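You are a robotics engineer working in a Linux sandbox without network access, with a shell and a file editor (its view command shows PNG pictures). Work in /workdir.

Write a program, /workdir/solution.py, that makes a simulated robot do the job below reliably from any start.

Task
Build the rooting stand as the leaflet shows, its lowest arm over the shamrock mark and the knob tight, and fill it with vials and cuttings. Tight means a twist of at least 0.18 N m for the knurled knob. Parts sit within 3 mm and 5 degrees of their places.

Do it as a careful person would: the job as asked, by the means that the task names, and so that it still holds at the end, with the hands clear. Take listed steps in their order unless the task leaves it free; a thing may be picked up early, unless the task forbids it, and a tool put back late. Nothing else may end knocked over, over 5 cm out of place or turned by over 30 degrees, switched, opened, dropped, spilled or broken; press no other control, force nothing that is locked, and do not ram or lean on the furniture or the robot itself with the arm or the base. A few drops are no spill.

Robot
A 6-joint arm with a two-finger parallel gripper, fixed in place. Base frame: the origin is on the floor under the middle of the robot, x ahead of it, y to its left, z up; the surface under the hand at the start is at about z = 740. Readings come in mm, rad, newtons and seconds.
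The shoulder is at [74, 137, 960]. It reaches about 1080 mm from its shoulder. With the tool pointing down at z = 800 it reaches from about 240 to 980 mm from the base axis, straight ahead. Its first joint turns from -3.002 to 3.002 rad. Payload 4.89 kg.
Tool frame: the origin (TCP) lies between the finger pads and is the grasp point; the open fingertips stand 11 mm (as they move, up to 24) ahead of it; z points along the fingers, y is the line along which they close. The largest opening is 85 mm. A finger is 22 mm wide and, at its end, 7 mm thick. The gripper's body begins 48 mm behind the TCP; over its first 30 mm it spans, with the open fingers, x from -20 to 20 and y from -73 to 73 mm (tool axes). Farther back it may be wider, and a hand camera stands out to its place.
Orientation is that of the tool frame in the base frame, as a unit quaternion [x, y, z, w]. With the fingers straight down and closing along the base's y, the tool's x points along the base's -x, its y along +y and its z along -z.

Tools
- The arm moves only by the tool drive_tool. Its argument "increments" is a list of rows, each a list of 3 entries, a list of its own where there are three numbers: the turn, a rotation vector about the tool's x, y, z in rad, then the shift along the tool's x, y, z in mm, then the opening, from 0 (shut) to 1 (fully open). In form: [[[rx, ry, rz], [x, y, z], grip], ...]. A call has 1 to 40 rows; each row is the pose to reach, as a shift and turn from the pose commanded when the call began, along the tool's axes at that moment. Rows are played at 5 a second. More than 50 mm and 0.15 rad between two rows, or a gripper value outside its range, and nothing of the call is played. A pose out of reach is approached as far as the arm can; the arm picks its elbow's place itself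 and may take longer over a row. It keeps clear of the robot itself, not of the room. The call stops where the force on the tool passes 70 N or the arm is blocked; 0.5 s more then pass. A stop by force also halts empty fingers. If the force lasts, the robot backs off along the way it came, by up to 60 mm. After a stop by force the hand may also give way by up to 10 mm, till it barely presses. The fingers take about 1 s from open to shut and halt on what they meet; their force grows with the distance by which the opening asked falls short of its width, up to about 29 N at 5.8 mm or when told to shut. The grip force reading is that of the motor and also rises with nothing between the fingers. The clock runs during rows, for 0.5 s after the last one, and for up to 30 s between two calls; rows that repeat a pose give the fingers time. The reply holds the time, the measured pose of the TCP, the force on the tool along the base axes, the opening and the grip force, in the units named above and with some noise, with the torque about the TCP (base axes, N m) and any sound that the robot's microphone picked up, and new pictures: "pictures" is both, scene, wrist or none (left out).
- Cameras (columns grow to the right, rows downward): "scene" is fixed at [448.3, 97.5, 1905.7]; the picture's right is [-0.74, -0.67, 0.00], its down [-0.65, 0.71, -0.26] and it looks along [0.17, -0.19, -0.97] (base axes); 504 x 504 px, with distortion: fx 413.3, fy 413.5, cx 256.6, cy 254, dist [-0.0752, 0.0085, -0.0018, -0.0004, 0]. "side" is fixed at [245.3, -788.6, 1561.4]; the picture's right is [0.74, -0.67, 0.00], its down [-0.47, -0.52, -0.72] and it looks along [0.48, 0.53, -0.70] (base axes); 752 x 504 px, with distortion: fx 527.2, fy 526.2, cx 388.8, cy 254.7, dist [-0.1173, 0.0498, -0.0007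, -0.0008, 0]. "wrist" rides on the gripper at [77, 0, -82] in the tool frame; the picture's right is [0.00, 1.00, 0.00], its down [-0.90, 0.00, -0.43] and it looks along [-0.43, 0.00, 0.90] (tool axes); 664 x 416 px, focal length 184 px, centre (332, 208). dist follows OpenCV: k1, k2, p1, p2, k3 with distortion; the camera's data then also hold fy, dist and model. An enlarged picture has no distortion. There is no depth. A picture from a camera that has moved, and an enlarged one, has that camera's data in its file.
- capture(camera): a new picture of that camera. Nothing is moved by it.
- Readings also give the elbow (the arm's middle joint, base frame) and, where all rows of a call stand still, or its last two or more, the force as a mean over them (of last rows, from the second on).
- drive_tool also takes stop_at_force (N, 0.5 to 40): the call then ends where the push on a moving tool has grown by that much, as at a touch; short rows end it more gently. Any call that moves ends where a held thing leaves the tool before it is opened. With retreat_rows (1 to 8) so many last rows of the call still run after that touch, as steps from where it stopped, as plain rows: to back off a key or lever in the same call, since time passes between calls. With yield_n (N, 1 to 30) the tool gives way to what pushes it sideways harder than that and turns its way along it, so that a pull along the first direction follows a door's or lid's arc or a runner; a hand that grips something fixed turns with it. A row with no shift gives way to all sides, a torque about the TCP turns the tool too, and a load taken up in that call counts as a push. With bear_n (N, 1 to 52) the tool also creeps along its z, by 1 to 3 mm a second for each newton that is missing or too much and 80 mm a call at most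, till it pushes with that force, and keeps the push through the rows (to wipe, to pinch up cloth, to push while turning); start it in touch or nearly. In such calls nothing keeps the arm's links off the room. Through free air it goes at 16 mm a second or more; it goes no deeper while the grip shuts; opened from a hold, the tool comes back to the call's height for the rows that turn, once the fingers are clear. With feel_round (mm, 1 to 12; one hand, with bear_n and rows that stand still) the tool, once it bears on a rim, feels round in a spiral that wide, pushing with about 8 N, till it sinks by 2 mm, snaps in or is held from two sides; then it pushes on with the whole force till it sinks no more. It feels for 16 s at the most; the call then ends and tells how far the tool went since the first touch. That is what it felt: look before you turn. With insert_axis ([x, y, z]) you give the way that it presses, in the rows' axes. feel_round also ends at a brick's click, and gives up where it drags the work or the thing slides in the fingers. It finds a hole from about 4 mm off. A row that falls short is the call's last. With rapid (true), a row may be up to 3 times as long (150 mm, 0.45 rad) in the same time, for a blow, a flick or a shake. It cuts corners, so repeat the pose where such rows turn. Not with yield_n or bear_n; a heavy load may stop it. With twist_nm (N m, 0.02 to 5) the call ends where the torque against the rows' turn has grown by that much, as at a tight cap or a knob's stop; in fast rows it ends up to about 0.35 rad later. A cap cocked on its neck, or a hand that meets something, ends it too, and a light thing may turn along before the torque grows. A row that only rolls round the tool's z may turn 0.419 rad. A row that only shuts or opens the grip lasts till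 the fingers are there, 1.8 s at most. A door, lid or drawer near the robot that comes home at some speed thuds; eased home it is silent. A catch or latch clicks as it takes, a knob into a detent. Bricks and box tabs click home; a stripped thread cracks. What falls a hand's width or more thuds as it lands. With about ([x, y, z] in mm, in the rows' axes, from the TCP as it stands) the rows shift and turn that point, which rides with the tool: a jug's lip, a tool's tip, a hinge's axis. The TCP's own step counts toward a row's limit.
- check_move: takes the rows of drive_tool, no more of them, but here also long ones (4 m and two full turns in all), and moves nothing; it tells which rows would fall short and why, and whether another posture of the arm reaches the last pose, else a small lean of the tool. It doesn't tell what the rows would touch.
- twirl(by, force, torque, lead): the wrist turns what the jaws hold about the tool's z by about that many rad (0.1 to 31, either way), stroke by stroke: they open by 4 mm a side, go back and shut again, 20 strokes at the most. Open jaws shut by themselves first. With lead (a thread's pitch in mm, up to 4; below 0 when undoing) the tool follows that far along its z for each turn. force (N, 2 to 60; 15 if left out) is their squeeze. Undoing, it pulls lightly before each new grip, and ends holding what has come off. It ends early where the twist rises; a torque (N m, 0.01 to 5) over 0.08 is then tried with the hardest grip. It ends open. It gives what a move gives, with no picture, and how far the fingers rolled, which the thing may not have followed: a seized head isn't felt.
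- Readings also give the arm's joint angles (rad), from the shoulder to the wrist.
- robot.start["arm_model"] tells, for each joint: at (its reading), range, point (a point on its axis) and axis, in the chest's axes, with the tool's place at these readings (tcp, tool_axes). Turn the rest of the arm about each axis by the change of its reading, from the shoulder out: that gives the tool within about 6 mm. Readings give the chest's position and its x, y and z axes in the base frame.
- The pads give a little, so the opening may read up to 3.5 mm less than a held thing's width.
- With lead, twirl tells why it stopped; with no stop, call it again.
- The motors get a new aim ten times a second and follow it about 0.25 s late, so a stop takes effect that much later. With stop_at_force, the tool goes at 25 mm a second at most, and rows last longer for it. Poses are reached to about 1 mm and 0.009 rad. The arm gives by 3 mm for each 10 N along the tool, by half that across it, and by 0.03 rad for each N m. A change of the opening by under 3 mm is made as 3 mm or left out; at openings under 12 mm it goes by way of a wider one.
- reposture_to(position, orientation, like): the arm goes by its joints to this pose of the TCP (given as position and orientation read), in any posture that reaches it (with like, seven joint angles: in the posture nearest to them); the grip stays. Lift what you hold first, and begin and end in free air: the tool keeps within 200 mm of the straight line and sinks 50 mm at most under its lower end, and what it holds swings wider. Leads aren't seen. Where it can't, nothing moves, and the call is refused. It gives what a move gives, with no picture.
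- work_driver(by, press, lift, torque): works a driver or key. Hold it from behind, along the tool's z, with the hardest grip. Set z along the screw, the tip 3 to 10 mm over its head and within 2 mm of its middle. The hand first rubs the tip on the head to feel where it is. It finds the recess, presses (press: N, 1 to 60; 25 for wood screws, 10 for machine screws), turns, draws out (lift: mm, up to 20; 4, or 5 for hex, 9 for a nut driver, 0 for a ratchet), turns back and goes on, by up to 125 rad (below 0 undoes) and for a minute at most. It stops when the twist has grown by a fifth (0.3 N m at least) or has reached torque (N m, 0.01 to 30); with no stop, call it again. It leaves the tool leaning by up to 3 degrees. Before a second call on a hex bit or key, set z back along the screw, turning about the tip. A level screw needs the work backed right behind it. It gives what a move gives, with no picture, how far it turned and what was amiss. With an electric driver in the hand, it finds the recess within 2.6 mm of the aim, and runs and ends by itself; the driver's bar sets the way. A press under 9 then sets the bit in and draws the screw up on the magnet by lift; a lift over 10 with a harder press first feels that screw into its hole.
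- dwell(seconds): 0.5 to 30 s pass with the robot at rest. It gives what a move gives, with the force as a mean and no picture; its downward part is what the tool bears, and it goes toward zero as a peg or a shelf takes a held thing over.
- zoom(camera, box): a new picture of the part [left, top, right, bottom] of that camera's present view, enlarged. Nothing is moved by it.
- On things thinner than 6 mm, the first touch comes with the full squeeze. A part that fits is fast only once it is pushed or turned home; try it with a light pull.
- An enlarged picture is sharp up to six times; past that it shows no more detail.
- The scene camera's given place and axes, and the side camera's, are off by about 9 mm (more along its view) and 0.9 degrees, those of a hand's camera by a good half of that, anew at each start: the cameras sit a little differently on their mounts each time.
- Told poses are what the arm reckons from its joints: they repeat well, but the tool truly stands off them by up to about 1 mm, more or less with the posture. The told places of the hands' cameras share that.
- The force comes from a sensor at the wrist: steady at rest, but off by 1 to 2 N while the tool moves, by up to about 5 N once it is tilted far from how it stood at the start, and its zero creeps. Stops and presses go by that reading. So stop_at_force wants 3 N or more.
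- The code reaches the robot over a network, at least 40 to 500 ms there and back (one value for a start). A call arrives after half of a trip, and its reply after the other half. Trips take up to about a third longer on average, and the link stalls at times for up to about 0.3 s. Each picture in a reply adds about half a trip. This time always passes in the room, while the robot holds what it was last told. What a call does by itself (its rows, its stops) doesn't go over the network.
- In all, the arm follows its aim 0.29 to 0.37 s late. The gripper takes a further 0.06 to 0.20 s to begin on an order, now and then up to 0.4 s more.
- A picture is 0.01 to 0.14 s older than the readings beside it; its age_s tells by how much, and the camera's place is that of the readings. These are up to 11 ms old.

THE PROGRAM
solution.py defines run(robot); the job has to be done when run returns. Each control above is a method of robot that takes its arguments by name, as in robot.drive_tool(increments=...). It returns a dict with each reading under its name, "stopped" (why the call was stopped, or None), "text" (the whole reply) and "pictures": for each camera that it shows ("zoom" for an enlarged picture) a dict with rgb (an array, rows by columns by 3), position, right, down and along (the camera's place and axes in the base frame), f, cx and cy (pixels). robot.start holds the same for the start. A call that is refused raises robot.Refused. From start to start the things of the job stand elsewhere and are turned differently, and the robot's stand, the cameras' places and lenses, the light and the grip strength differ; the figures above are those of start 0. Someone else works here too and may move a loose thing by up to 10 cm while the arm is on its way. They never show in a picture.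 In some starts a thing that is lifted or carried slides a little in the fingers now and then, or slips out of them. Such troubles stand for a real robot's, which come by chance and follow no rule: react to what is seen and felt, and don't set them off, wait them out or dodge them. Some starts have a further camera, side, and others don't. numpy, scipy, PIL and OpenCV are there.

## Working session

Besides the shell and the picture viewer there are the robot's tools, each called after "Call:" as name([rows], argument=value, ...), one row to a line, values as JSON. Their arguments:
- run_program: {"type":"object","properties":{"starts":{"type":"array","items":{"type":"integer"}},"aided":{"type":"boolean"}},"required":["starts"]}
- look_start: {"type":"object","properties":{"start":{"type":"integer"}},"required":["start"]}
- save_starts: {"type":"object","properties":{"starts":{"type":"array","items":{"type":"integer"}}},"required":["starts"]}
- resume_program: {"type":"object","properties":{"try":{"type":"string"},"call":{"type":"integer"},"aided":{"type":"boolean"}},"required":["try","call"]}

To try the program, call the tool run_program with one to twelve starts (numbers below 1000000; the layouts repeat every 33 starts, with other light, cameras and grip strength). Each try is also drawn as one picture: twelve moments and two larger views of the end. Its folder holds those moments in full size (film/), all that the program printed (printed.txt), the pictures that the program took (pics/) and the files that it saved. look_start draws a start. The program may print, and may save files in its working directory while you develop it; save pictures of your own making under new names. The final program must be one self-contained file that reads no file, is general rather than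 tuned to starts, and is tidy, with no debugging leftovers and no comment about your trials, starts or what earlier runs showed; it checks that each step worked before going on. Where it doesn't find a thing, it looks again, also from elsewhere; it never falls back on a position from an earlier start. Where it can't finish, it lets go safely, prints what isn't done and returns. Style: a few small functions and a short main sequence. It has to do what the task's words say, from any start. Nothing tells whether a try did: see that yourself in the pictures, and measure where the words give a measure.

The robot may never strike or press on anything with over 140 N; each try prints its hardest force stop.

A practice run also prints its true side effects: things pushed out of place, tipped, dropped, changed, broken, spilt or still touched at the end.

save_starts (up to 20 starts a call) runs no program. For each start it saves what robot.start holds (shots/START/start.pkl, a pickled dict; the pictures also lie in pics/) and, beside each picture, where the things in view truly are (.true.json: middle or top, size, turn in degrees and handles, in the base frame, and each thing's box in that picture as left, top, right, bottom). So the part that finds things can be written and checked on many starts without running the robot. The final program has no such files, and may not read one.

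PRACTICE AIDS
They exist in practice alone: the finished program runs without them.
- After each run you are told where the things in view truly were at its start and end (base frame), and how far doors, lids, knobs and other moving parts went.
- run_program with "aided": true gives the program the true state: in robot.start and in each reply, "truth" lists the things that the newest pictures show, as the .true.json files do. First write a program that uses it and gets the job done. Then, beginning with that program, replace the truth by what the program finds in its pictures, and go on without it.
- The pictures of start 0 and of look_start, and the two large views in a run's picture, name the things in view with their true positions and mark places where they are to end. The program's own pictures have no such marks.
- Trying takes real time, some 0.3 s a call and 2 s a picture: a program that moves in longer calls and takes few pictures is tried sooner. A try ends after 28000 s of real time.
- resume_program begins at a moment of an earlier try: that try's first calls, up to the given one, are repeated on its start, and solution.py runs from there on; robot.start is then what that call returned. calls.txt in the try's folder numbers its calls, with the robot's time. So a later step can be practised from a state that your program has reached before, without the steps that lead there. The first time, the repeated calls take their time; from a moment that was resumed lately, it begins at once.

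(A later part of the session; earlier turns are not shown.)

Call:
run_program(starts=[4,37,35,52,36,67,70,72,74,75,80,85])

```text
start 4: the program ran to its end; ended at 1216 s after 544 calls; force stops 0; side effects: none; picture: runs/050_start4/film.png
truly, at the start (base frame, mm): marble foot middle [388.0, 552.0, 838.0], turned -54.0 degrees; foot collar middle [244.0, 609.0, 746.0], turned -2.0 degrees; long sleeve middle [221.0, 766.0, 760.0], turned 163.0 degrees; oak arm middle [113.0, 834.0, 746.0], turned -60.0 degrees; spacer ring middle [205.0, 467.0, 748.0], turned -103.0 degrees; oak arm middle [92.0, 592.0, 746.0], turned 94.0 degrees; spacer ring middle [466.0, 664.0, 748.0], turned 80.0 degrees; oak arm middle [226.0, 890.0, 746.0], turned -63.0 degrees; spacer ring middle [265.0, 723.0, 748.0], turned 48.0 degrees; oak arm middle [343.0, 966.0, 746.0], turned 148.0 degrees; top washer middle [191.0, 702.0, 744.0], turned 83.0 degrees; blue vial middle [305.0, 346.0, 776.0], turned 163.0 degrees; spider plantlet middle [282.0, 273.0, 757.0], turned 16.0 degrees; blue vial middle [366.0, 357.0, 776.0], turned 135.0 degrees; purple cutting middle [644.0, 362.0, 770.0], turned -135.0 degrees; blue vial middle [773.0, 215.0, 776.0], turned 156.0 degrees
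truly, at the end (base frame, mm): marble foot middle [388.0, 552.0, 838.0], turned -54.0 degrees; foot collar middle [388.0, 552.0, 772.0], turned -24.0 degrees; long sleeve middle [388.0, 553.0, 798.0], turned 175.0 degrees; oak arm middle [410.0, 522.0, 852.0], turned -54.0 degrees; spacer ring middle [388.0, 553.0, 838.0], turned -115.0 degrees; oak arm middle [358.0, 530.0, 824.0], turned -144.0 degrees; spacer ring middle [387.0, 552.0, 894.0], turned 78.0 degrees; oak arm middle [418.0, 575.0, 880.0], turned 36.0 degrees; spacer ring middle [388.0, 553.0, 866.0], turned 36.0 degrees; oak arm middle [366.0, 583.0, 908.0], turned 126.0 degrees; top washer middle [388.0, 552.0, 918.0], turned 58.0 degrees; blue vial middle [344.0, 613.0, 890.0], turned -146.0 degrees; spider plantlet middle [325.0, 510.0, 858.0], turned 2.0 degrees; blue vial middle [448.0, 597.0, 862.0], turned 138.0 degrees; purple cutting middle [341.0, 615.0, 942.0], turned 129.0 degrees; blue vial middle [327.0, 508.0, 806.0], turned -152.0 degrees
5 spacer things are not where they were
twist 0.3 4
The stand is built and filled.

start 37: the program ran to its end; ended at 1267 s after 532 calls; force stops 0; side effects: none; picture: runs/050_start37/film.png
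truly, at the start (base frame, mm): marble foot middle [388.0, 552.0, 838.0], turned -54.0 degrees; foot collar middle [244.0, 609.0, 746.0], turned -2.0 degrees; long sleeve middle [221.0, 766.0, 760.0], turned 163.0 degrees; oak arm middle [113.0, 834.0, 746.0], turned -60.0 degrees; spacer ring middle [205.0, 467.0, 748.0], turned -103.0 degrees; oak arm middle [92.0, 592.0, 746.0], turned 94.0 degrees; spacer ring middle [466.0, 664.0, 748.0], turned 80.0 degrees; oak arm middle [226.0, 890.0, 746.0], turned -63.0 degrees; spacer ring middle [265.0, 723.0, 748.0], turned 48.0 degrees; oak arm middle [343.0, 966.0, 746.0], turned 148.0 degrees; top washer middle [191.0, 702.0, 744.0], turned 83.0 degrees; blue vial middle [305.0, 346.0, 776.0], turned 163.0 degrees; spider plantlet middle [282.0, 273.0, 757.0], turned 16.0 degrees; blue vial middle [366.0, 357.0, 776.0], turned 135.0 degrees; purple cutting middle [644.0, 362.0, 770.0], turned -135.0 degrees; blue vial middle [773.0, 215.0, 776.0], turned 156.0 degrees
truly, at the end (base frame, mm): marble foot middle [388.0, 552.0, 838.0], turned -53.0 degrees; foot collar middle [388.0, 552.0, 772.0], turned -25.0 degrees; long sleeve middle [387.0, 552.0, 798.0], turned 174.0 degrees; oak arm middle [411.0, 522.0, 852.0], turned -54.0 degrees; spacer ring middle [388.0, 553.0, 866.0], turned -103.0 degrees; oak arm middle [358.0, 530.0, 824.0], turned -144.0 degrees; spacer ring middle [387.0, 553.0, 894.0], turned 79.0 degrees; oak arm middle [418.0, 575.0, 880.0], turned 37.0 degrees; spacer ring middle [388.0, 553.0, 838.0], turned 59.0 degrees; oak arm middle [365.0, 583.0, 908.0], turned 127.0 degrees; top washer middle [388.0, 553.0, 918.0], turned 50.0 degrees; blue vial middle [343.0, 613.0, 890.0],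 turned -149.0 degrees; spider plantlet middle [326.0, 510.0, 858.0], turned -2.0 degrees; blue vial middle [447.0, 598.0, 862.0], turned 80.0 degrees; purple cutting middle [341.0, 616.0, 942.0], turned 131.0 degrees; blue vial middle [433.0, 493.0, 834.0], turned -167.0 degrees
twist 0.29 5
The stand is built and filled.

start 35: the program ran to its end; ended at 1486 s after 585 calls; force stops 0; side effects: none; picture: runs/050_start35/film.png
truly, at the start (base frame, mm): marble foot middle [428.0, 19.0, 838.0], turned 81.0 degrees; foot collar middle [459.0, 217.0, 746.0], turned 21.0 degrees; long sleeve middle [778.0, 168.0, 760.0], turned 93.0 degrees; oak arm middle [547.0, 422.0, 746.0], turned -91.0 degrees; spacer ring middle [694.0, 108.0, 748.0], turned 58.0 degrees; oak arm middle [612.0, 450.0, 746.0], turned -87.0 degrees; spacer ring middle [640.0, 193.0, 748.0], turned 4.0 degrees; oak arm middle [447.0, 370.0, 746.0], turned 113.0 degrees; spacer ring middle [808.0, 444.0, 748.0], turned -91.0 degrees; oak arm middle [723.0, 329.0, 746.0], turned 64.0 degrees; top washer middle [639.0, 143.0, 744.0], turned 178.0 degrees; blue vial middle [737.0, -439.0, 776.0], turned -9.0 degrees; spider plantlet middle [864.0, -446.0, 753.0], turned 113.0 degrees; blue vial middle [441.0, -397.0, 776.0], turned 66.0 degrees; purple cutting middle [533.0, 70.0, 753.0], turned 41.0 degrees; blue vial middle [734.0, -60.0, 776.0], turned 130.0 degrees
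truly, at the end (base frame, mm): marble foot middle [428.0, 19.0, 838.0], turned 81.0 degrees; foot collar middle [427.0, 19.0, 772.0], turned -48.0 degrees; long sleeve middle [428.0, 19.0, 798.0], turned 118.0 degrees; oak arm middle [434.0, 57.0, 852.0], turned 81.0 degrees; spacer ring middle [428.0, 19.0, 866.0], turned 61.0 degrees; oak arm middle [465.0, 14.0, 824.0], turned -8.0 degrees; spacer ring middle [428.0, 18.0, 894.0], turned 12.0 degrees; oak arm middle [421.0, -19.0, 908.0], turned -99.0 degrees; spacer ring middle [427.0, 19.0, 838.0], turned 21.0 degrees; oak arm middle [391.0, 25.0, 880.0], turned 171.0 degrees; top washer middle [428.0, 18.0, 918.0], turned 163.0 degrees; blue vial middle [503.0, 8.0, 806.0], turned -7.0 degrees; spider plantlet middle [353.0, 34.0, 914.0], turned -34.0 degrees; blue vial middle [415.0, -56.0, 890.0], turned 84.0 degrees; purple cutting middle [417.0, -57.0, 942.0], turned -21.0 degrees; blue vial middle [355.0, 31.0, 862.0], turned 28.0 degrees
1 sleeve it slipped out
twist 0.27 6
17 spider the fingers are empty
18 purple the grip is not free after all
18 purple the grip is not free after all
The stand is built and filled.

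start 52: the program ran to its end; ended at 1265 s after 547 calls; force stops 0; side effects: none; picture: runs/050_start52/film.png
truly, at the start (base frame, mm): marble foot middle [662.0, -449.0, 838.0], turned 3.0 degrees; foot collar middle [804.0, -218.0, 746.0], turned -139.0 degrees; long sleeve middle [767.0, -140.0, 760.0], turned 79.0 degrees; oak arm middle [586.0, -95.0, 746.0], turned -158.0 degrees; spacer ring middle [724.0, 5.0, 748.0], turned 168.0 degrees; oak arm middle [856.0, -89.0, 746.0], turned -59.0 degrees; spacer ring middle [705.0, -259.0, 748.0], turned -87.0 degrees; oak arm middle [1020.0, -312.0, 746.0], turned -99.0 degrees; spacer ring middle [874.0, -264.0, 748.0], turned 54.0 degrees; oak arm middle [954.0, -213.0, 746.0], turned -124.0 degrees; top washer middle [678.0, -199.0, 744.0], turned -36.0 degrees; blue vial middle [502.0, -333.0, 776.0], turned 74.0 degrees; spider plantlet middle [430.0, -468.0, 753.0], turned 145.0 degrees; blue vial middle [541.0, -771.0, 776.0], turned -17.0 degrees; purple cutting middle [217.0, -491.0, 757.0], turned -22.0 degrees; blue vial middle [304.0, -713.0, 776.0], turned 166.0 degrees
truly, at the end (base frame, mm): marble foot middle [662.0, -450.0, 838.0], turned 3.0 degrees; foot collar middle [661.0, -450.0, 772.0], turned 180.0 degrees; long sleeve middle [662.0, -450.0, 798.0], turned 81.0 degrees; oak arm middle [664.0, -487.0, 824.0], turned -87.0 degrees; spacer ring middle [662.0, -449.0, 894.0], turned 163.0 degrees; oak arm middle [699.0, -447.0, 852.0], turned 3.0 degrees; spacer ring middle [662.0, -450.0, 866.0], turned -97.0 degrees; oak arm middle [624.0, -451.0, 908.0], turned -178.0 degrees; spacer ring middle [662.0, -449.0, 838.0], turned 32.0 degrees; oak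 arm middle [660.0, -412.0, 880.0], turned 93.0 degrees; top washer middle [662.0, -450.0, 918.0], turned 21.0 degrees; blue vial middle [658.0, -375.0, 862.0], turned 88.0 degrees; spider plantlet middle [667.0, -522.0, 858.0], turned -75.0 degrees; blue vial middle [666.0, -525.0, 806.0], turned 68.0 degrees; purple cutting middle [737.0, -443.0, 886.0], turned 74.0 degrees; blue vial middle [587.0, -453.0, 890.0], turned -164.0 degrees
twist 0.26 5
16 purple things are not where they were
The stand is built and filled.

start 36: the program ran to its end; ended at 1442 s after 639 calls; force stops 0; side effects: none; picture: runs/050_start36/film.png
truly, at the start (base frame, mm): marble foot middle [503.0, 463.0, 838.0], turned -49.0 degrees; foot collar middle [159.0, 453.0, 746.0], turned -124.0 degrees; long sleeve middle [385.0, 422.0, 760.0], turned 149.0 degrees; oak arm middle [30.0, 601.0, 746.0], turned -130.0 degrees; spacer ring middle [146.0, 718.0, 748.0], turned 144.0 degrees; oak arm middle [304.0, 787.0, 746.0], turned 151.0 degrees; spacer ring middle [151.0, 627.0, 748.0], turned 130.0 degrees; oak arm middle [9.0, 795.0, 746.0], turned -23.0 degrees; spacer ring middle [66.0, 467.0, 748.0], turned 161.0 degrees; oak arm middle [389.0, 593.0, 746.0], turned -43.0 degrees; top washer middle [301.0, 681.0, 744.0], turned 80.0 degrees; blue vial middle [532.0, 246.0, 776.0], turned 120.0 degrees; spider plantlet middle [800.0, 584.0, 753.0], turned -9.0 degrees; blue vial middle [632.0, 147.0, 776.0], turned 10.0 degrees; purple cutting middle [658.0, 384.0, 770.0], turned 48.0 degrees; blue vial middle [460.0, 329.0, 776.0], turned 109.0 degrees
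truly, at the end (base frame, mm): marble foot middle [503.0, 463.0, 838.0], turned -49.0 degrees; foot collar middle [504.0, 464.0, 772.0], turned -130.0 degrees; long sleeve middle [503.0, 464.0, 798.0], turned 140.0 degrees; oak arm middle [475.0, 439.0, 824.0], turned -139.0 degrees; spacer ring middle [503.0, 463.0, 894.0], turned 172.0 degrees; oak arm middle [532.0, 489.0, 880.0], turned 41.0 degrees; spacer ring middle [503.0, 464.0, 866.0], turned 104.0 degrees; oak arm middle [479.0, 492.0, 908.0], turned 131.0 degrees; spacer ring middle [503.0, 464.0, 838.0], turned 167.0 degrees; oak arm middle [528.0, 435.0, 852.0], turned -49.0 degrees; top washer middle [503.0, 463.0, 918.0], turned 64.0 degrees; blue vial middle [560.0, 513.0, 862.0], turned 108.0 degrees; spider plantlet middle [557.0, 513.0, 914.0], turned 30.0 degrees; blue vial middle [447.0, 414.0, 806.0], turned 66.0 degrees; purple cutting middle [455.0, 517.0, 942.0], turned -83.0 degrees; blue vial middle [455.0, 520.0, 890.0], turned 101.0 degrees
0 collar it slipped out
4 arm it slipped out
twist 0.29 5
The stand is built and filled.

start 67: the program ran to its end; ended at 1524 s after 556 calls; force stops 0; side effects: none; picture: runs/050_start67/film.png
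truly, at the start (base frame, mm): marble foot middle [199.0, 443.0, 838.0], turned 59.0 degrees; foot collar middle [-70.0, 802.0, 746.0], turned -43.0 degrees; long sleeve middle [270.0, 577.0, 760.0], turned -51.0 degrees; oak arm middle [106.0, 772.0, 746.0], turned 134.0 degrees; spacer ring middle [151.0, 678.0, 748.0], turned -129.0 degrees; oak arm middle [36.0, 490.0, 746.0], turned -149.0 degrees; spacer ring middle [283.0, 828.0, 748.0], turned 69.0 degrees; oak arm middle [150.0, 841.0, 746.0], turned -60.0 degrees; spacer ring middle [54.0, 625.0, 748.0], turned 68.0 degrees; oak arm middle [301.0, 964.0, 746.0], turned -161.0 degrees; top washer middle [224.0, 749.0, 744.0], turned -156.0 degrees; blue vial middle [542.0, 185.0, 776.0], turned -3.0 degrees; spider plantlet middle [338.0, 206.0, 754.0], turned 149.0 degrees; blue vial middle [715.0, 416.0, 776.0], turned -77.0 degrees; purple cutting middle [508.0, 477.0, 770.0], turned -124.0 degrees; blue vial middle [383.0, 619.0, 776.0], turned 111.0 degrees
truly, at the end (base frame, mm): marble foot middle [199.0, 443.0, 838.0], turned 59.0 degrees; foot collar middle [199.0, 444.0, 772.0], turned -57.0 degrees; long sleeve middle [198.0, 444.0, 798.0], turned -57.0 degrees; oak arm middle [218.0, 475.0, 852.0], turned 59.0 degrees; spacer ring middle [198.0, 443.0, 866.0], turned -131.0 degrees; oak arm middle [166.0, 462.0, 880.0], turned 149.0 degrees; spacer ring middle [199.0, 443.0, 894.0], turned -11.0 degrees; oak arm middle [231.0, 424.0, 824.0], turned -31.0 degrees; spacer ring middle [198.0, 444.0, 838.0], turned 167.0 degrees; oak arm middle [179.0, 411.0, 908.0], turned -121.0 degrees; top washer middle [199.0, 443.0, 918.0], turned -162.0 degrees; blue vial middle [237.0, 508.0, 834.0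], turned -18.0 degrees; spider plantlet middle [134.0, 479.0, 914.0], turned 125.0 degrees; blue vial middle [263.0, 405.0, 806.0], turned -25.0 degrees; purple cutting middle [236.0, 506.0, 886.0], turned -141.0 degrees; blue vial middle [160.0, 378.0, 890.0], turned -98.0 degrees
twist 0.29 5
14 vial it did not go home
The stand is built and filled.

start 70: the program ran to its end; ended at 1272 s after 536 calls; force stops 0; side effects: none; picture: runs/050_start70/film.png
truly, at the start (base frame, mm): marble foot middle [388.0, 552.0, 838.0], turned -54.0 degrees; foot collar middle [244.0, 609.0, 746.0], turned -2.0 degrees; long sleeve middle [221.0, 766.0, 760.0], turned 163.0 degrees; oak arm middle [113.0, 834.0, 746.0], turned -60.0 degrees; spacer ring middle [205.0, 467.0, 748.0], turned -103.0 degrees; oak arm middle [92.0, 592.0, 746.0], turned 94.0 degrees; spacer ring middle [466.0, 664.0, 748.0], turned 80.0 degrees; oak arm middle [226.0, 890.0, 746.0], turned -63.0 degrees; spacer ring middle [265.0, 723.0, 748.0], turned 48.0 degrees; oak arm middle [343.0, 966.0, 746.0], turned 148.0 degrees; top washer middle [191.0, 702.0, 744.0], turned 83.0 degrees; blue vial middle [305.0, 346.0, 776.0], turned 163.0 degrees; spider plantlet middle [282.0, 273.0, 757.0], turned 16.0 degrees; blue vial middle [366.0, 357.0, 776.0], turned 135.0 degrees; purple cutting middle [644.0, 362.0, 770.0], turned -135.0 degrees; blue vial middle [773.0, 215.0, 776.0], turned 156.0 degrees
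truly, at the end (base frame, mm): marble foot middle [388.0, 552.0, 838.0], turned -53.0 degrees; foot collar middle [389.0, 552.0, 772.0], turned -30.0 degrees; long sleeve middle [388.0, 552.0, 798.0], turned -134.0 degrees; oak arm middle [411.0, 523.0, 852.0], turned -53.0 degrees; spacer ring middle [388.0, 552.0, 866.0], turned -117.0 degrees; oak arm middle [358.0, 530.0, 824.0], turned -143.0 degrees; spacer ring middle [389.0, 552.0, 894.0], turned 79.0 degrees; oak arm middle [418.0, 575.0, 880.0], turned 37.0 degrees; spacer ring middle [389.0, 553.0, 838.0], turned 55.0 degrees; oak arm middle [365.0, 582.0, 908.0], turned 127.0 degrees; top washer middle [388.0, 552.0, 918.0], turned 57.0 degrees; blue vial middle [343.0, 612.0, 890.0], turned 157.0 degrees; spider plantlet middle [328.0, 509.0, 858.0], turned 3.0 degrees; blue vial middle [434.0, 493.0, 834.0], turned 157.0 degrees; purple cutting middle [340.0, 614.0, 942.0], turned 130.0 degrees; blue vial middle [448.0, 598.0, 862.0], turned 105.0 degrees
1 sleeve the grip is not free after all
8 arm things are not where they were
twist 0.28 4
The stand is built and filled.

start 72: the program ran to its end; ended at 1253 s after 532 calls; force stops 0; side effects: none; picture: runs/050_start72/film.png
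truly, at the start (base frame, mm): marble foot middle [675.0, 275.0, 838.0], turned -89.0 degrees; foot collar middle [587.0, 112.0, 746.0], turned 84.0 degrees; long sleeve middle [843.0, 602.0, 760.0], turned 17.0 degrees; oak arm middle [544.0, 637.0, 746.0], turned -166.0 degrees; spacer ring middle [319.0, 404.0, 748.0], turned 102.0 degrees; oak arm middle [626.0, 406.0, 746.0], turned 158.0 degrees; spacer ring middle [745.0, 403.0, 748.0], turned -29.0 degrees; oak arm middle [665.0, 561.0, 746.0], turned 61.0 degrees; spacer ring middle [901.0, 529.0, 748.0], turned 146.0 degrees; oak arm middle [512.0, 350.0, 746.0], turned 112.0 degrees; top washer middle [521.0, 526.0, 744.0], turned 12.0 degrees; blue vial middle [436.0, 258.0, 776.0], turned 5.0 degrees; spider plantlet middle [293.0, -148.0, 754.0], turned 108.0 degrees; blue vial middle [582.0, 21.0, 776.0], turned -154.0 degrees; purple cutting middle [759.0, 188.0, 757.0], turned -170.0 degrees; blue vial middle [872.0, -53.0, 776.0], turned -81.0 degrees
truly, at the end (base frame, mm): marble foot middle [676.0, 275.0, 838.0], turned -88.0 degrees; foot collar middle [675.0, 276.0, 772.0], turned 123.0 degrees; long sleeve middle [676.0, 275.0, 798.0], turned 78.0 degrees; oak arm middle [676.0, 237.0, 852.0], turned -88.0 degrees; spacer ring middle [676.0, 275.0, 838.0], turned 68.0 degrees; oak arm middle [713.0, 276.0, 880.0], turned 1.0 degrees; spacer ring middle [675.0, 275.0, 866.0], turned -58.0 degrees; oak arm middle [674.0, 313.0, 908.0], turned 92.0 degrees; spacer ring middle [675.0, 276.0, 894.0], turned 140.0 degrees; oak arm middle [638.0, 274.0, 824.0], turned -178.0 degrees; top washer middle [676.0, 275.0, 918.0], turned -8.0 degrees; blue vial middle [674.0, 350.0, 890.0], turned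 -31.0 degrees; spider plantlet middle [749.0, 278.0, 914.0], turned -33.0 degrees; blue vial middle [678.0, 200.0, 834.0], turned -151.0 degrees; purple cutting middle [671.0, 351.0, 942.0], turned 140.0 degrees; blue vial middle [602.0, 272.0, 806.0], turned -132.0 degrees
twist 0.28 4
The stand is built and filled.

start 74: the program ran to its end; ended at 2650 s after 1026 calls; force stops 0; side effects: none; picture: runs/050_start74/film.png
truly, at the start (base frame, mm): marble foot middle [592.0, 187.0, 838.0], turned -91.0 degrees; foot collar middle [722.0, 243.0, 746.0], turned -50.0 degrees; long sleeve middle [808.0, 547.0, 760.0], turned -154.0 degrees; oak arm middle [348.0, 417.0, 746.0], turned 146.0 degrees; spacer ring middle [562.0, 635.0, 748.0], turned -11.0 degrees; oak arm middle [669.0, 366.0, 746.0], turned -164.0 degrees; spacer ring middle [498.0, 328.0, 748.0], turned -78.0 degrees; oak arm middle [480.0, 451.0, 746.0], turned -1.0 degrees; spacer ring middle [579.0, 476.0, 748.0], turned -177.0 degrees; oak arm middle [678.0, 521.0, 746.0], turned 82.0 degrees; top washer middle [680.0, 693.0, 744.0], turned 112.0 degrees; blue vial middle [772.0, 3.0, 776.0], turned 45.0 degrees; spider plantlet middle [477.0, 185.0, 754.0], turned -70.0 degrees; blue vial middle [624.0, -260.0, 776.0], turned -149.0 degrees; purple cutting middle [674.0, -299.0, 753.0], turned 118.0 degrees; blue vial middle [415.0, -39.0, 776.0], turned -31.0 degrees
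truly, at the end (base frame, mm): marble foot middle [592.0, 187.0, 838.0], turned -92.0 degrees; foot collar middle [592.0, 187.0, 772.0], turned -73.0 degrees; long sleeve middle [591.0, 187.0, 798.0], turned -174.0 degrees; oak arm middle [555.0, 188.0, 824.0], turned 178.0 degrees; spacer ring middle [591.0, 187.0, 894.0], turned 6.0 degrees; oak arm middle [592.0, 225.0, 908.0], turned 89.0 degrees; spacer ring middle [592.0, 187.0, 838.0], turned -77.0 degrees; oak arm middle [591.0, 149.0, 852.0], turned -92.0 degrees; spacer ring middle [592.0, 187.0, 866.0], turned 173.0 degrees; oak arm middle [629.0, 186.0, 880.0], turned -1.0 degrees; top washer middle [592.0, 186.0, 918.0], turned 85.0 degrees; blue vial middle [667.0, 185.0, 862.0], turned -10.0 degrees; spider plantlet middle [662.0, 197.0, 902.0], turned 39.0 degrees; blue vial middle [518.0, 189.0, 806.0], turned -39.0 degrees; purple cutting middle [593.0, 115.0, 886.0], turned 35.0 degrees; blue vial middle [593.0, 262.0, 890.0], turned -28.0 degrees
2 arm things are not where they were
twist 0.28 8
17 spider none is to be seen or reached
17 spider things are not where they were
17 spider none is to be seen or reached
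17 spider none is to be seen or reached
17 spider none is to be seen or reached
17 spider none is to be seen or reached
17 spider none is to be seen or reached
17 spider none is to be seen or reached
17 spider none is to be seen or reached
17 spider things are not where they were
17 spider none is to be seen or reached
17 spider none is to be seen or reached
17 spider none is to be seen or reached
17 spider none is to be seen or reached
17 spider none is to be seen or reached
17 spider none is to be seen or reached
17 spider none is to be seen or reached
17 spider none is to be seen or reached
17 spider none is to be seen or reached
Stopped, as spider: none is to be seen or reached. Not done: spider, purple.

start 75: the program ran to its end; ended at 1306 s after 569 calls; force stops 0; side effects: none; picture: runs/050_start75/film.png
truly, at the start (base frame, mm): marble foot middle [376.0, 613.0, 838.0], turned -49.0 degrees; foot collar middle [144.0, 711.0, 746.0], turned 94.0 degrees; long sleeve middle [511.0, 557.0, 760.0], turned -128.0 degrees; oak arm middle [95.0, 873.0, 746.0], turned -105.0 degrees; spacer ring middle [302.0, 861.0, 748.0], turned 42.0 degrees; oak arm middle [-37.0, 665.0, 746.0], turned -157.0 degrees; spacer ring middle [88.0, 662.0, 748.0], turned -44.0 degrees; oak arm middle [148.0, 583.0, 746.0], turned -136.0 degrees; spacer ring middle [495.0, 672.0, 748.0], turned 38.0 degrees; oak arm middle [214.0, 960.0, 746.0], turned -20.0 degrees; top washer middle [266.0, 670.0, 744.0], turned 50.0 degrees; blue vial middle [387.0, 335.0, 776.0], turned 60.0 degrees; spider plantlet middle [164.0, 404.0, 757.0], turned -120.0 degrees; blue vial middle [373.0, 234.0, 776.0], turned 170.0 degrees; purple cutting middle [623.0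, 248.0, 757.0], turned 78.0 degrees; blue vial middle [392.0, 772.0, 776.0], turned -72.0 degrees
truly, at the end (base frame, mm): marble foot middle [376.0, 612.0, 838.0], turned -49.0 degrees; foot collar middle [376.0, 611.0, 772.0], turned 89.0 degrees; long sleeve middle [376.0, 612.0, 798.0], turned -125.0 degrees; oak arm middle [404.0, 637.0, 880.0], turned 41.0 degrees; spacer ring middle [376.0, 612.0, 838.0], turned 32.0 degrees; oak arm middle [348.0, 587.0, 824.0], turned -139.0 degrees; spacer ring middle [376.0, 612.0, 866.0], turned -49.0 degrees; oak arm middle [401.0, 584.0, 852.0], turned -49.0 degrees; spacer ring middle [376.0, 612.0, 894.0], turned 39.0 degrees; oak arm middle [352.0, 641.0, 908.0], turned 130.0 degrees; top washer middle [375.0, 612.0, 918.0], turned 43.0 degrees; blue vial middle [320.0, 563.0, 806.0], turned 179.0 degrees; spider plantlet middle [434.0, 661.0, 914.0], turned 165.0 degrees; blue vial middle [328.0, 669.0, 890.0], turned 165.0 degrees; purple cutting middle [424.0, 554.0, 886.0], turned -121.0 degrees; blue vial middle [432.0, 662.0, 862.0], turned -23.0 degrees
twist 0.27 6
The stand is built and filled.

start 80: the program ran to its end; ended at 2592 s after 1048 calls; force stops 0; side effects: rs cutting2 on the floor; picture: runs/050_start80/film.png
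truly, at the start (base frame, mm): marble foot middle [735.0, -323.0, 838.0], turned -126.0 degrees; foot collar middle [648.0, -157.0, 746.0], turned -54.0 degrees; long sleeve middle [903.0, 105.0, 760.0], turned -61.0 degrees; oak arm middle [736.0, -76.0, 746.0], turned -122.0 degrees; spacer ring middle [916.0, -214.0, 748.0], turned -149.0 degrees; oak arm middle [870.0, 6.0, 746.0], turned 122.0 degrees; spacer ring middle [783.0, 84.0, 748.0], turned -38.0 degrees; oak arm middle [977.0, -84.0, 746.0], turned 175.0 degrees; spacer ring middle [546.0, -69.0, 748.0], turned -67.0 degrees; oak arm middle [1087.0, -296.0, 746.0], turned -45.0 degrees; top washer middle [799.0, -196.0, 744.0], turned 180.0 degrees; blue vial middle [573.0, -565.0, 776.0], turned -146.0 degrees; spider plantlet middle [435.0, -418.0, 773.0], turned 62.0 degrees; blue vial middle [362.0, -589.0, 776.0], turned 73.0 degrees; purple cutting middle [277.0, -413.0, 757.0], turned -50.0 degrees; blue vial middle [628.0, -227.0, 776.0], turned -134.0 degrees
truly, at the end (base frame, mm): marble foot middle [735.0, -323.0, 838.0], turned -126.0 degrees; foot collar middle [736.0, -323.0, 772.0], turned 171.0 degrees; long sleeve middle [735.0, -323.0, 798.0], turned -77.0 degrees; oak arm middle [705.0, -301.0, 824.0], turned 144.0 degrees; spacer ring middle [736.0, -323.0, 894.0], turned -151.0 degrees; oak arm middle [713.0, -353.0, 852.0], turned -126.0 degrees; spacer ring middle [735.0, -322.0, 866.0], turned -6.0 degrees; oak arm middle [758.0, -293.0, 908.0], turned 53.0 degrees; spacer ring middle [736.0, -323.0, 838.0], turned -66.0 degrees; oak arm middle [766.0, -345.0, 880.0], turned -37.0 degrees; top washer middle [735.0, -324.0, 918.0], turned 162.0 degrees; blue vial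 middle [692.0, -383.0, 834.0], turned 151.0 degrees; spider plantlet middle [672.0, -279.0, 858.0], turned 25.0 degrees; blue vial middle [796.0, -368.0, 862.0], turned 61.0 degrees; purple cutting middle [277.0, -413.0, 757.0], turned -50.0 degrees; blue vial middle [780.0, -263.0, 890.0], turned -157.0 degrees
7 spacer things are not where they were
8 arm it slipped out
twist 0.28 11
16 purple the fingers are empty
17 spider the fingers are empty
17 spider none is to be seen or reached
17 spider none is to be seen or reached
17 spider none is to be seen or reached
17 spider none is to be seen or reached
17 spider none is to be seen or reached
17 spider none is to be seen or reached
17 spider things are not where they were
17 spider none is to be seen or reached
17 spider none is to be seen or reached
17 spider none is to be seen or reached
17 spider none is to be seen or reached
17 spider none is to be seen or reached
17 spider none is to be seen or reached
17 spider none is to be seen or reached
17 spider none is to be seen or reached
17 spider none is to be seen or reached
17 spider none is to be seen or reached
17 spider none is to be seen or reached
Stopped, as spider: none is to be seen or reached. Not done: spider, purple.

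start 85: the program ran to its end; ended at 1481 s after 576 calls; force stops 0; side effects: none; picture: runs/050_start85/film.png
truly, at the start (base frame, mm): marble foot middle [662.0, -449.0, 838.0], turned 3.0 degrees; foot collar middle [804.0, -218.0, 746.0], turned -139.0 degrees; long sleeve middle [767.0, -140.0, 760.0], turned 79.0 degrees; oak arm middle [586.0, -94.0, 746.0], turned -158.0 degrees; spacer ring middle [724.0, 5.0, 748.0], turned 168.0 degrees; oak arm middle [856.0, -89.0, 746.0], turned -59.0 degrees; spacer ring middle [705.0, -258.0, 748.0], turned -87.0 degrees; oak arm middle [1020.0, -312.0, 746.0], turned -99.0 degrees; spacer ring middle [874.0, -263.0, 748.0], turned 54.0 degrees; oak arm middle [954.0, -213.0, 746.0], turned -124.0 degrees; top washer middle [678.0, -199.0, 744.0], turned -36.0 degrees; blue vial middle [502.0, -332.0, 776.0], turned 74.0 degrees; spider plantlet middle [431.0, -468.0, 753.0], turned 145.0 degrees; blue vial middle [541.0, -771.0, 776.0], turned -17.0 degrees; purple cutting middle [217.0, -491.0, 757.0], turned -22.0 degrees; blue vial middle [304.0, -713.0, 776.0], turned 166.0 degrees
truly, at the end (base frame, mm): marble foot middle [662.0, -449.0, 838.0], turned 3.0 degrees; foot collar middle [661.0, -449.0, 772.0], turned -175.0 degrees; long sleeve middle [662.0, -450.0, 798.0], turned 72.0 degrees; oak arm middle [664.0, -487.0, 824.0], turned -87.0 degrees; spacer ring middle [662.0, -449.0, 838.0], turned 168.0 degrees; oak arm middle [699.0, -447.0, 852.0], turned 3.0 degrees; spacer ring middle [662.0, -450.0, 894.0], turned -84.0 degrees; oak arm middle [624.0, -451.0, 908.0], turned -177.0 degrees; spacer ring middle [662.0, -450.0, 866.0], turned 35.0 degrees;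 oak arm middle [660.0, -412.0, 880.0], turned 93.0 degrees; top washer middle [662.0, -450.0, 918.0], turned 38.0 degrees; blue vial middle [587.0, -452.0, 890.0], turned 27.0 degrees; spider plantlet middle [667.0, -522.0, 858.0], turned -76.0 degrees; blue vial middle [666.0, -524.0, 806.0], turned 68.0 degrees; purple cutting middle [737.0, -444.0, 886.0], turned 75.0 degrees; blue vial middle [737.0, -446.0, 834.0], turned 65.0 degrees
0 collar the grip is not free after all
8 arm it slipped out
twist 0.27 2
18 purple the grip is not free after all
The stand is built and filled.
```

```bash
cd /workdir && grep -v "view " runs/050_start74/trace.txt | sed -n '/STEP 17 spider 0/,/STEP 17 spider 2/p' | cut -c1-270 | head -60; grep -n "view " runs/050_start74/trace.txt | awk -F: -v a=$(grep -n "STEP 17 spider 0" runs/050_start74/trace.txt | cut -d: -f1) '$1>a' | head -14 | tr '\n' ' '
```

```text
2127 STEP 17 spider 0
2127 choice spider [478.0, 186.0, 757.0] cost 2.96 grip 0.81 place 0.38 tilt 90 at [-15.0, 0.0, 13.0]
2131   play 27 [404.30 201.90 1104.00] miss [-0.2, -0.65, -0.87] [0.24, -0.0, -0.35] F [1.6, -0.8, -1.3] T [0.15 0.26 0.03] w 40.10 0.10 t 1152.20  
2134   play 23 [344.70 218.60 859.40] miss [0.43, -0.92, -0.02] [0.15, -0.06, 0.12] F [0.9, -0.1, -1.3] T [0.01 0.06 0.03] w 40.10 0.10 t 1157.60  
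2134 homing 0.85 True [-1.34, 0.44, -0.05] []
2135   route 16 0.00 15.30 [90.76, 15.3]
2136   play 10 [458.90 188.10 814.70] miss [-0.31, -0.2, -0.42] [-0.05, -0.05, 0.17] F [1.1, -0.1, -1.6] T [0.01 0.08 0.00] w 40.10 0.20 t 1161.00  
2137 homing 0.84 True [-1.07, 0.44, -1.0] []
2137   play 3 [462.00 184.50 799.00] miss [-0.16, 0.33, -0.47] [0.02, 0.27, -0.09] F [1.0, -0.1, -1.8] T [0.02 0.07 0.02] w 40.10 0.10 t 1162.80  
2139   play 8 5 [469.80 183.80 769.00] miss [0.05, 0.07, 0.53] [-0.2, -0.2, 0.1] F [1.2, 0.1, -1.5] T [-0.01 0.09 0.01] w 40.10 0.00 t 1165.20  
2139   play 3 [469.80 183.80 768.90] miss [-0.02, -0.02, 0.1] [0.0, 0.0, -0.0] F [1.1, 0.3, -1.8] T [-0.05 0.07 0.00] w 31.90 0.00 t 1166.90  
2140   play 3 [469.80 183.80 768.90] miss [0.0, 0.0, 0.0] [0.07, 0.15, 0.02] F [1.1, -0.1, -1.7] T [0.00 0.06 0.01] w 28.10 0.10 t 1168.40  
2141   play 3 [469.80 183.80 769.00] miss [0.02, 0.02, -0.1] [-0.07, -0.15, -0.02] F [1.1, 0.1, -1.6] T [-0.01 0.07 0.01] w 25.20 0.90 t 1169.80  
2147 pinch 24.70 25.20 [0.40 0.90 0.70 0.10 0.80 0.80]
2157   play 9 12 [469.70 183.80 813.40] miss [-0.17, -0.18, 0.56] [0.0, 0.0, -0.0] F [0.4, 0.6, -1.9] T [-0.06 0.01 0.00] w 25.20 0.20 t 1179.60  
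2159 load 0.22 0.57 [-2.3, 0.34, 1.39] [1.37, -17.38, -4.21]
2163   route 92 0.19 -4.08 [-4.07, 57.49]
2195   play 39 [677.90 168.30 1008.60] miss [0.28, 0.52, -0.99] [0.0, 0.38, 0.03] F [7.3, -3.7, -4.4] T [0.40 -0.02 0.64] w 25.20 0.80 t 1192.30  
2197   play 5 [645.90 131.00 958.10] miss [0.21, 0.14, 0.02] [-0.05, -0.46, -0.01] F [6.9, -3.5, -4.4] T [0.41 0.02 0.61] w 25.20 0.60 t 1194.70  
2200   play 6 [725.30 173.10 975.70] miss [-0.16, 0.32, 0.2] [0.1, 0.27, 0.08] F [6.9, -3.7, -5.0] T [0.47 0.03 0.58] w 25.20 1.00 t 1197.00  
2201 stand 0.51 [0.57, 0.87, 0.02] -0.16
2201 host 0.00 [-0.0, 0.0, 0.0] [0.0, -0.0, 0.0]
2201 load 0.64 0.64 [-0.35, 0.03, 0.15] [0.02, -0.03, -0.07]
2203   play 5 [676.30 167.20 962.60] miss [0.07, -0.33, -0.32] [0.24, 0.17, 0.01] F [7.1, -3.2, -5.6] T [0.56 0.05 0.63] w 25.20 0.80 t 1199.80  
2207   play 25 3.50 [676.40 167.40 937.00] miss [26.4, -2.36, 8.05] [-0.29, 0.12, -0.12] F [6.8, -3.2, -4.5] T [0.42 0.00 0.62] w 25.20 1.10 t 1202.60 stopped in row 10: the force on the tool changed by as much as was asked; the commanded pose now lies on the row's line
2207 slid [-0.04, -0.24, 29.4] [-0.3, 0.0, 1.1]
2208   play 2 [676.20 167.60 938.30] miss [0.21, -0.07, 0.33] [0.14, -0.21, 0.43] F [6.9, -3.4, -5.3] T [0.51 0.05 0.59] w 25.20 0.70 t 1203.80  
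2231   play 17 3.50 [676.50 167.50 909.50] miss [0.2, 0.16, 0.08] [-0.01, -0.25, -0.29] F [6.1, -3.6, -3.7] T [0.41 0.03 0.58] w 25.20 0.60 t 1208.10  
2231 slid [0.06, -0.14, 1.9] [-1.0, -0.4, 1.9]
2238   play 3 [676.60 167.50 909.50] miss [0.02, 0.09, -0.04] [-0.05, 0.08, 0.04] F [6.6, -3.2, -4.1] T [0.38 0.00 0.58] w 48.00 0.10 t 1209.90  
2239   play 3 [676.60 167.50 909.40] miss [-0.1, 0.01, -0.03] [0.0, 0.0, 0.0] F [6.6, -3.2, -4.1] T [0.39 0.00 0.59] w 48.00 0.10 t 1211.40  
2239   play 7 [695.80 129.00 895.90] miss [-0.21, 0.31, -0.09] [0.0, -0.0, -0.0] F [6.8, -3.5, -4.9] T [0.48 0.04 0.60] w 48.00 0.00 t 1213.60  
2240 seated spider 1 0.26 [0.51, 0.39, 1.16] [0.22, -0.19, -0.04]
2242   play 14 [650.80 113.70 1022.50] miss [0.54, -0.73, -0.24] [0.04, 0.1, 0.0] F [1.9, -1.8, -3.5] T [0.54 0.07 0.29] w 48.00 0.00 t 1217.70  
2244   play 10 [661.70 207.70 1042.30] miss [-0.68, 0.5, 0.17] [-0.09, 0.07, 0.14] F [1.6, -0.6, -1.9] T [0.08 0.20 -0.02] w 48.00 0.00 t 1220.90  
2247   play 15 [643.50 179.30 1042.20] miss [0.13, -0.03, 0.27] [-0.11, -0.02, 0.18] F [1.8, 0.4, -1.6] T [-0.05 0.26 -0.01] w 48.00 0.00 t 1225.00  
2249   play 15 [672.90 161.60 1042.40] miss [0.46, -0.32, 0.07] [-0.16, -0.02, -0.43] F [1.0, -0.7, -2.0] T [0.09 0.14 -0.02] w 48.00 0.00 t 1229.20  
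2250 seated spider 4 0.31 [-0.14, 0.01, 0.0] [0.01, 0.06, 0.03]
2252   play 20 [648.00 99.60 984.10] miss [1.16, 0.52, 0.0] [0.07, -0.44, 0.16] F [1.7, -1.9, -2.5] T [0.40 0.18 0.17] w 48.00 0.00 t 1234.50  
2254   play 11 [641.90 67.40 978.30] miss [-1.1, 0.51, 0.2] [0.24, 0.35, -0.18] F [2.7, -2.1, -3.0] T [0.52 0.17 0.39] w 48.00 0.10 t 1237.60  
2256   play 14 [644.10 266.60 993.80] miss [0.1, 0.36, -0.12] [0.09, -0.07, 0.29] F [1.4, 0.1, -0.8] T [-0.01 0.20 0.00] w 48.00 0.10 t 1241.60  
2259   play 15 [585.60 161.70 993.50] miss [-0.17, -0.34, 0.18] [0.15, -0.21, -0.17] F [1.0, 0.5, -1.1] T [-0.07 0.14 -0.01] w 48.00 0.10 t 1245.80  
2261   play 15 [690.00 103.50 993.20] miss [0.09, -0.22, 0.48] [-0.41, 0.02, 0.13] F [1.2, -0.3, -1.8] T [0.03 0.17 -0.01] w 48.00 0.10 t 1250.00  
2265 map [[foot [592.0, 187.0, 837.0] 0.51] [collar [592.0, 187.0, 772.0] 0.00] [sleeve [592.0, 187.0, 798.0] 0.00] [arm [555.0, 188.0, 824.0] 0.93] [spacer [592.0, 187.0, 838.0] 0.00] [arm [591.0, 149.0, 852.0] 0.93] [spacer [592.0, 187.0, 866.0] 0.00] [arm [629.0, 186
2265 STEP 17 spider 1
2276   play 20 [507.10 -174.80 1109.30] miss [0.07, -0.09, 0.77] [0.05, -0.36, -0.13] F [1.2, -0.1, -1.6] T [0.02 0.16 -0.03] w 48.00 0.00 t 1262.80  
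2278   play 10 [529.20 104.80 1111.20] miss [-0.69, -0.49, -1.13] [-0.38, 0.3, -0.08] F [1.3, -1.1, -1.0] T [0.15 0.18 -0.01] w 48.00 0.00 t 1265.90  
2281   play 10 [389.40 349.60 1109.70] miss [-0.34, 0.48, 0.37] [0.26, -0.01, 0.15] F [1.6, -0.2, -1.4] T [0.02 0.21 -0.01] w 48.00 0.10 t 1269.10  
2283   play 10 [137.90 472.80 1109.80] miss [0.74, -0.05, 0.27] [-0.24, 0.1, 0.16] F [2.2, -0.8, -1.5] T [0.12 0.31 -0.01] w 48.00 0.10 t 1272.20  
2285   play 9 [237.90 698.10 1110.90] miss [-0.55, 0.62, -0.79] [0.3, -0.27, -0.36] F [1.6, -1.0, -1.5] T [0.15 0.20 0.02] w 48.00 0.00 t 1275.20  
2287   play 10 [496.50 571.70 1109.80] miss [0.72, -0.18, 0.21] [-0.07, -0.02, 0.15] F [0.4, -0.5, -1.3] T [0.06 0.04 0.01] w 48.00 0.10 t 1278.40  
2289   play 10 [685.70 356.10 1110.40] miss [0.07, -0.09, -0.34] [-0.17, 0.21, -0.27] F [1.4, 0.3, -1.5] T [-0.05 0.17 -0.01] w 48.00 0.00 t 1281.60  
2291   play 10 [773.70 83.60 1110.40] miss [1.47, 0.33, -0.46] [0.07, 0.07, 0.24] F [1.0, -0.2, -1.6] T [0.03 0.13 0.00] w 48.00 0.10 t 1284.80  
2294   play 10 [750.70 -203.30 1110.40] miss [0.1, -0.74, -0.34] [-0.15, -0.07, -0.1] F [0.8, 0.3, -1.2] T [-0.03 0.10 -0.01] w 48.00 0.10 t 1287.90  
2297   play 19 [839.00 -150.70 1110.60] miss [0.72, 0.43, 0.09] [-0.07, -0.06, 0.14] F [1.4, -0.6, -1.3] T [0.09 0.15 0.02] w 48.00 0.10 t 1292.90  
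2298   play 4 [846.60 -143.20 1110.20] miss [-0.41, -0.52, -0.21] [-0.07, 0.24, 0.1] F [1.0, -0.7, -1.4] T [0.10 0.09 0.03] w 48.00 0.00 t 1294.60  
2300   play 10 [848.50 134.00 1109.30] miss [-0.44, 0.04, 0.7] [-0.11, -0.18, -0.01] F [1.2, -0.9, -2.5] T [0.16 0.09 0.05] w 48.00 0.00 t 1297.70  
2302   play 10 [754.10 395.00 1111.00] miss [-1.19, -0.35, -1.16] [-0.1, 0.06, -0.08] F [1.4, -1.3, -1.5] T [0.22 0.15 0.05] w 48.00 0.10 t 1300.90  
2304   play 10 [577.80 609.80 1110.30] miss [0.09, -0.15, -0.22] [-0.1, -0.01, 0.01] F [1.7, -1.6, -1.9] T [0.28 0.20 0.07] w 48.00 0.10 t 1304.00  
2305   play 10 [338.00 749.80 1111.40] miss [0.0, -0.13, -1.35] [0.41, -0.02, 0.27] F [1.3, -0.9, -1.3] T [0.17 0.16 0.04] w 48.00 0.20 t 1307.20  
622:2134 view 134 626:2137 view 135 635:2159 view 136 639:2195 view 137 641:2198 view 138 643:2201 view 139 656:2240 view 140 659:2243 view 141 661:2245 view 142 663:2247 view 143 665:2250 view 144 669:2254 view 145 671:2257 view 146 673:2260 view 147 
```

```bash
cd /workdir && sed -n '/STEP 16 purple 0/,/STEP 17 spider 2/p' runs/050_start80/trace.txt | awk '/STEP 16 purple 1/{s=1} /STEP 17 spider 0/{s=0} !(s&&($2=="play"||$2=="view"))' | cut -c1-230 | head -100
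```

```text
2240 STEP 16 purple 0
2241 choice purple [274.0, -414.0, 757.0] cost 1.00 grip 0.86 place 0.10 tilt -72 at [14.0, 0.0, 20.0]
2243   play 24 [196.70 -413.30 1027.90] miss [0.32, 1.76, -1.78] [0.03, -0.24, -0.33] F [-0.2, 0.4, 0.2] T [-0.08 0.01 0.02] w 40.30 0.00 t 1148.30  
2244   play 8 [154.00 -372.40 880.20] miss [-0.32, 0.51, -0.03] [0.18, 0.13, 0.03] F [-0.4, 0.2, 0.5] T [-0.08 0.01 0.04] w 40.30 0.10 t 1150.70  
2245 view 132
2245 homing 0.90 True [1.22, 0.19, -1.06] []
2246   play 9 [267.10 -419.30 813.80] miss [-0.02, 0.04, 0.44] [-0.05, -0.16, -0.05] F [0.6, -0.6, 0.1] T [0.04 0.11 0.08] w 40.30 0.00 t 1153.60  
2247 view 133
2247 homing 0.86 True [0.98, 0.15, -0.89] []
2248   play 3 [267.70 -418.70 799.60] miss [0.24, 0.02, -0.24] [0.16, 0.11, 0.32] F [-0.7, 0.1, 1.2] T [-0.07 -0.01 0.05] w 40.30 0.10 t 1155.30  
2249   play 8 5 [273.60 -414.70 770.30] miss [-0.45, -0.01, -0.09] [-0.15, 0.22, -0.3] F [-0.3, 0.4, 1.2] T [-0.13 0.05 0.04] w 40.30 0.10 t 1157.80  
2250   play 3 [273.40 -414.70 770.30] miss [-0.16, -0.11, -0.04] [0.0, 0.0, -0.0] F [-0.2, 0.3, 1.0] T [-0.11 0.04 0.04] w 31.10 0.00 t 1159.80  
2251   play 3 [273.40 -414.70 770.30] miss [0.0, 0.0, 0.0] [0.0, 0.0, -0.0] F [-0.1, 0.1, 0.8] T [-0.07 0.05 0.06] w 28.30 0.10 t 1161.20  
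2252   play 3 [273.40 -414.70 770.40] miss [0.03, 0.0, -0.1] [0.0, 0.0, -0.0] F [-0.3, 0.1, 1.2] T [-0.07 0.01 0.05] w 24.90 1.60 t 1162.60  
2259 pinch 24.70 24.90 [1.30 1.10 0.50 1.10 0.70 0.80]
2260   play 9 12 [273.60 -414.50 795.70] miss [-4.9, -0.12, 19.08] [0.0, 0.0, -0.0] F [-1.1, 0.6, -0.8] T [-0.10 -0.14 0.00] w 24.40 0.00 t 1171.30 stopped in row 6: the held thing left the tool; the commanded pose is now the meas
2261 view 134
2261 load 0.24 0.75 [-2.86, -0.08, 15.29] [0.13, -13.51, -0.16]
2262   play 5 12 [273.50 -414.30 815.20] miss [0.24, -0.28, 0.27] [0.0, 0.0, -0.0] F [-0.6, 0.3, -0.9] T [-0.05 -0.07 0.03] w 24.40 0.00 t 1173.40  
2262 view 135
2262 load 0.33 0.33 [1.26, 0.15, 0.64] [-0.08, -0.1, 0.13]
2265   play 23 [668.70 -378.50 1029.30] miss [-0.0, -0.47, 0.28] [0.1, 0.12, 0.12] F [1.3, 1.8, 3.3] T [0.01 0.53 -0.18] w 24.40 0.10 t 1179.20  
2266 view 136
2267   play 5 [638.80 -415.90 962.70] miss [0.46, -0.09, 0.15] [0.1, 0.12, 0.12] F [2.1, 2.0, 3.4] T [0.02 0.63 -0.20] w 24.40 0.00 t 1181.50  
2268 view 137
2269   play 6 [665.50 -330.00 988.90] miss [-0.33, -0.14, -0.62] [-0.16, -0.26, -0.24] F [1.9, 1.6, 3.1] T [0.02 0.57 -0.17] w 24.40 0.10 t 1183.80  
2270 view 138
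2271 stand 0.76 [0.46, -0.5, -0.27] -0.18
2271 host 0.72 [-0.63, 0.45, 0.27] [0.09, -0.06, 0.04]
2271 load 0.05 0.05 [-0.61, -0.01, -0.07] [0.0, -0.19, -0.01]
2271 SETBACK the fingers are empty
2271 STEP 16 purple 1
2285 map [[foot [735.0, -323.0, 837.0] 0.76] [collar [735.0, -323.0, 772.0] 0.00] [sleeve [735.0, -323.0, 798.0] 0.00] [arm [704.0, -301.0, 824.0] 0.95] [spacer [735.0, -323.0, 838.0] 0.00] [arm [712.0, -353.0, 851.0] 0.93] [space
2285 STEP 16 purple 2
2285 choice purple [567.0, -273.0, 757.0] cost 1.66 grip 0.86 place 0.10 tilt -72 at [14.0, 0.0, 20.0]
2288 homing 0.90 True [-0.42, 0.12, -0.51] []
2292 homing 0.88 True [-0.19, -0.07, -0.13] []
2303 pinch 24.70 25.50 [0.80 0.70 1.40 0.60 0.60 0.60]
2306 load 0.92 0.92 [-0.03, -0.47, -0.22] [0.16, 0.16, -0.5]
2318 stand 0.78 [-0.51, -0.14, 0.15] 0.17
2318 host 0.71 [-0.14, 0.31, 0.09] [0.09, -0.04, 0.0]
2318 load 0.84 0.84 [-0.13, -0.15, 0.33] [0.07, -0.35, -0.2]
2330 slid [-0.04, 0.56, 2.06] [0.6, -0.1, 1.2]
2336 seated purple 1 0.82 [0.05, -0.14, 0.47] [-0.24, 0.16, 0.04]
2336 STEP 17 spider 0
2337 choice spider [630.0, -795.0, 757.0] cost 13.35 grip 1.21 place inf tilt -99 at [16.0, 0.0, 9.0]
2340   play 25 [516.70 -805.10 872.40] miss [1.57, -1.04, 0.38] [0.03, -0.12, 0.23] F [0.6, 1.3, 1.6] T [-0.12 0.18 -0.01] w 40.30 0.00 t 1266.60  
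2340 view 150
2340 homing 0.90 True [-1.86, 1.4, -0.37] []
2341   play 6 [609.40 -776.40 815.20] miss [0.26, -0.12, -0.7] [-0.14, 0.11, -0.11] F [-0.6, 0.9, 1.3] T [-0.09 0.02 0.02] w 40.30 0.10 t 1268.90  
2342 view 151
2342 homing 0.87 True [-0.85, 1.28, -1.23] []
2342   play 3 [613.80 -779.90 799.00] miss [-0.69, -0.28, 0.24] [-0.03, 0.2, 0.03] F [-0.4, 0.8, 1.3] T [-0.07 0.04 0.03] w 40.30 0.00 t 1270.70  
2343   play 8 5 [622.20 -784.30 770.70] miss [0.47, -0.2, 0.06] [-0.18, -0.27, 0.32] F [-0.1, 2.0, 1.3] T [-0.23 0.10 -0.03] w 40.30 0.00 t 1273.20  
2344   play 3 [622.20 -784.30 770.80] miss [-0.03, 0.02, -0.09] [-0.0, 0.0, 0.0] F [0.3, 2.0, 1.2] T [-0.25 0.14 -0.04] w 31.60 0.10 t 1274.80  
2345   play 3 [622.20 -784.30 770.80] miss [0.0, -0.0, 0.0] [-0.0, 0.0, 0.0] F [0.2, 1.8, 1.2] T [-0.21 0.13 -0.03] w 28.30 0.10 t 1276.20  
2345   play 3 [622.20 -784.30 770.80] miss [0.0, -0.0, 0.0] [-0.0, 0.0, 0.0] F [0.5, 1.8, 1.5] T [-0.21 0.16 -0.04] w 25.20 1.60 t 1277.60  
2351 pinch 24.70 25.20 [0.80 1.10 0.60 0.80 1.10 0.90]
2353   play 9 12 [622.50 -784.80 815.70] miss [-0.49, 0.09, 0.37] [0.0, -0.0, -0.0] F [-0.4, 1.6, 0.3] T [-0.20 0.00 -0.03] w 25.20 1.30 t 1287.10  
2353 view 152
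2354 load 0.91 0.91 [-0.97, 0.08, 1.44] [0.02, 0.12, 0.11]
2354 put down spider [629.01, 23.8, 753.91] 0.02
2360   play 33 [628.70 18.50 873.10] miss [-15.73, -7.48, -52.96] [0.13, 0.03, -0.08] F [-0.9, 0.0, 0.0] T [-0.01 -0.13 0.07] w 24.40 0.00 t 1294.90 stopped in row 30: the held thing left the tool; the commanded pose is now the me
2361 view 153
2361 load 0.00 0.00 [-0.0, 0.0, -0.0] [0.0, 0.0, -0.0]
2361 SETBACK the fingers are empty
2361 STEP 17 spider 1
2363   play 14 [563.60 -89.80 985.20] miss [0.13, 0.46, -0.06] [0.03, 0.13, 0.03] F [-0.4, -1.0, -0.8] T [0.11 -0.01 0.08] w 47.30 0.10 t 1299.50  
2363 view 154
2365   play 11 [616.20 97.90 994.50] miss [0.35, -1.2, 0.38] [-0.0, -0.0, -0.0] F [-1.3, -0.2, -0.9] T [0.00 -0.19 0.01] w 47.30 0.00 t 1302.80  
2365 view 155
2367   play 15 [536.30 -3.00 994.80] miss [-0.45, 0.23, 0.08] [-0.11, -0.0, 0.19] F [-1.0, 0.6, -0.2] T [-0.11 -0.11 0.01] w 47.30 0.00 t 1306.90  
2367 view 156
2369   play 15 [637.00 -85.30 995.70] miss [0.51, -0.35, -0.82] [0.08, 0.41, -0.17] F [-0.9, -0.7, -0.6] T [0.06 -0.08 0.02] w 47.30 0.10 t 1311.00  
2370 view 157
2371 map []
2371 STEP 17 spider 2
```

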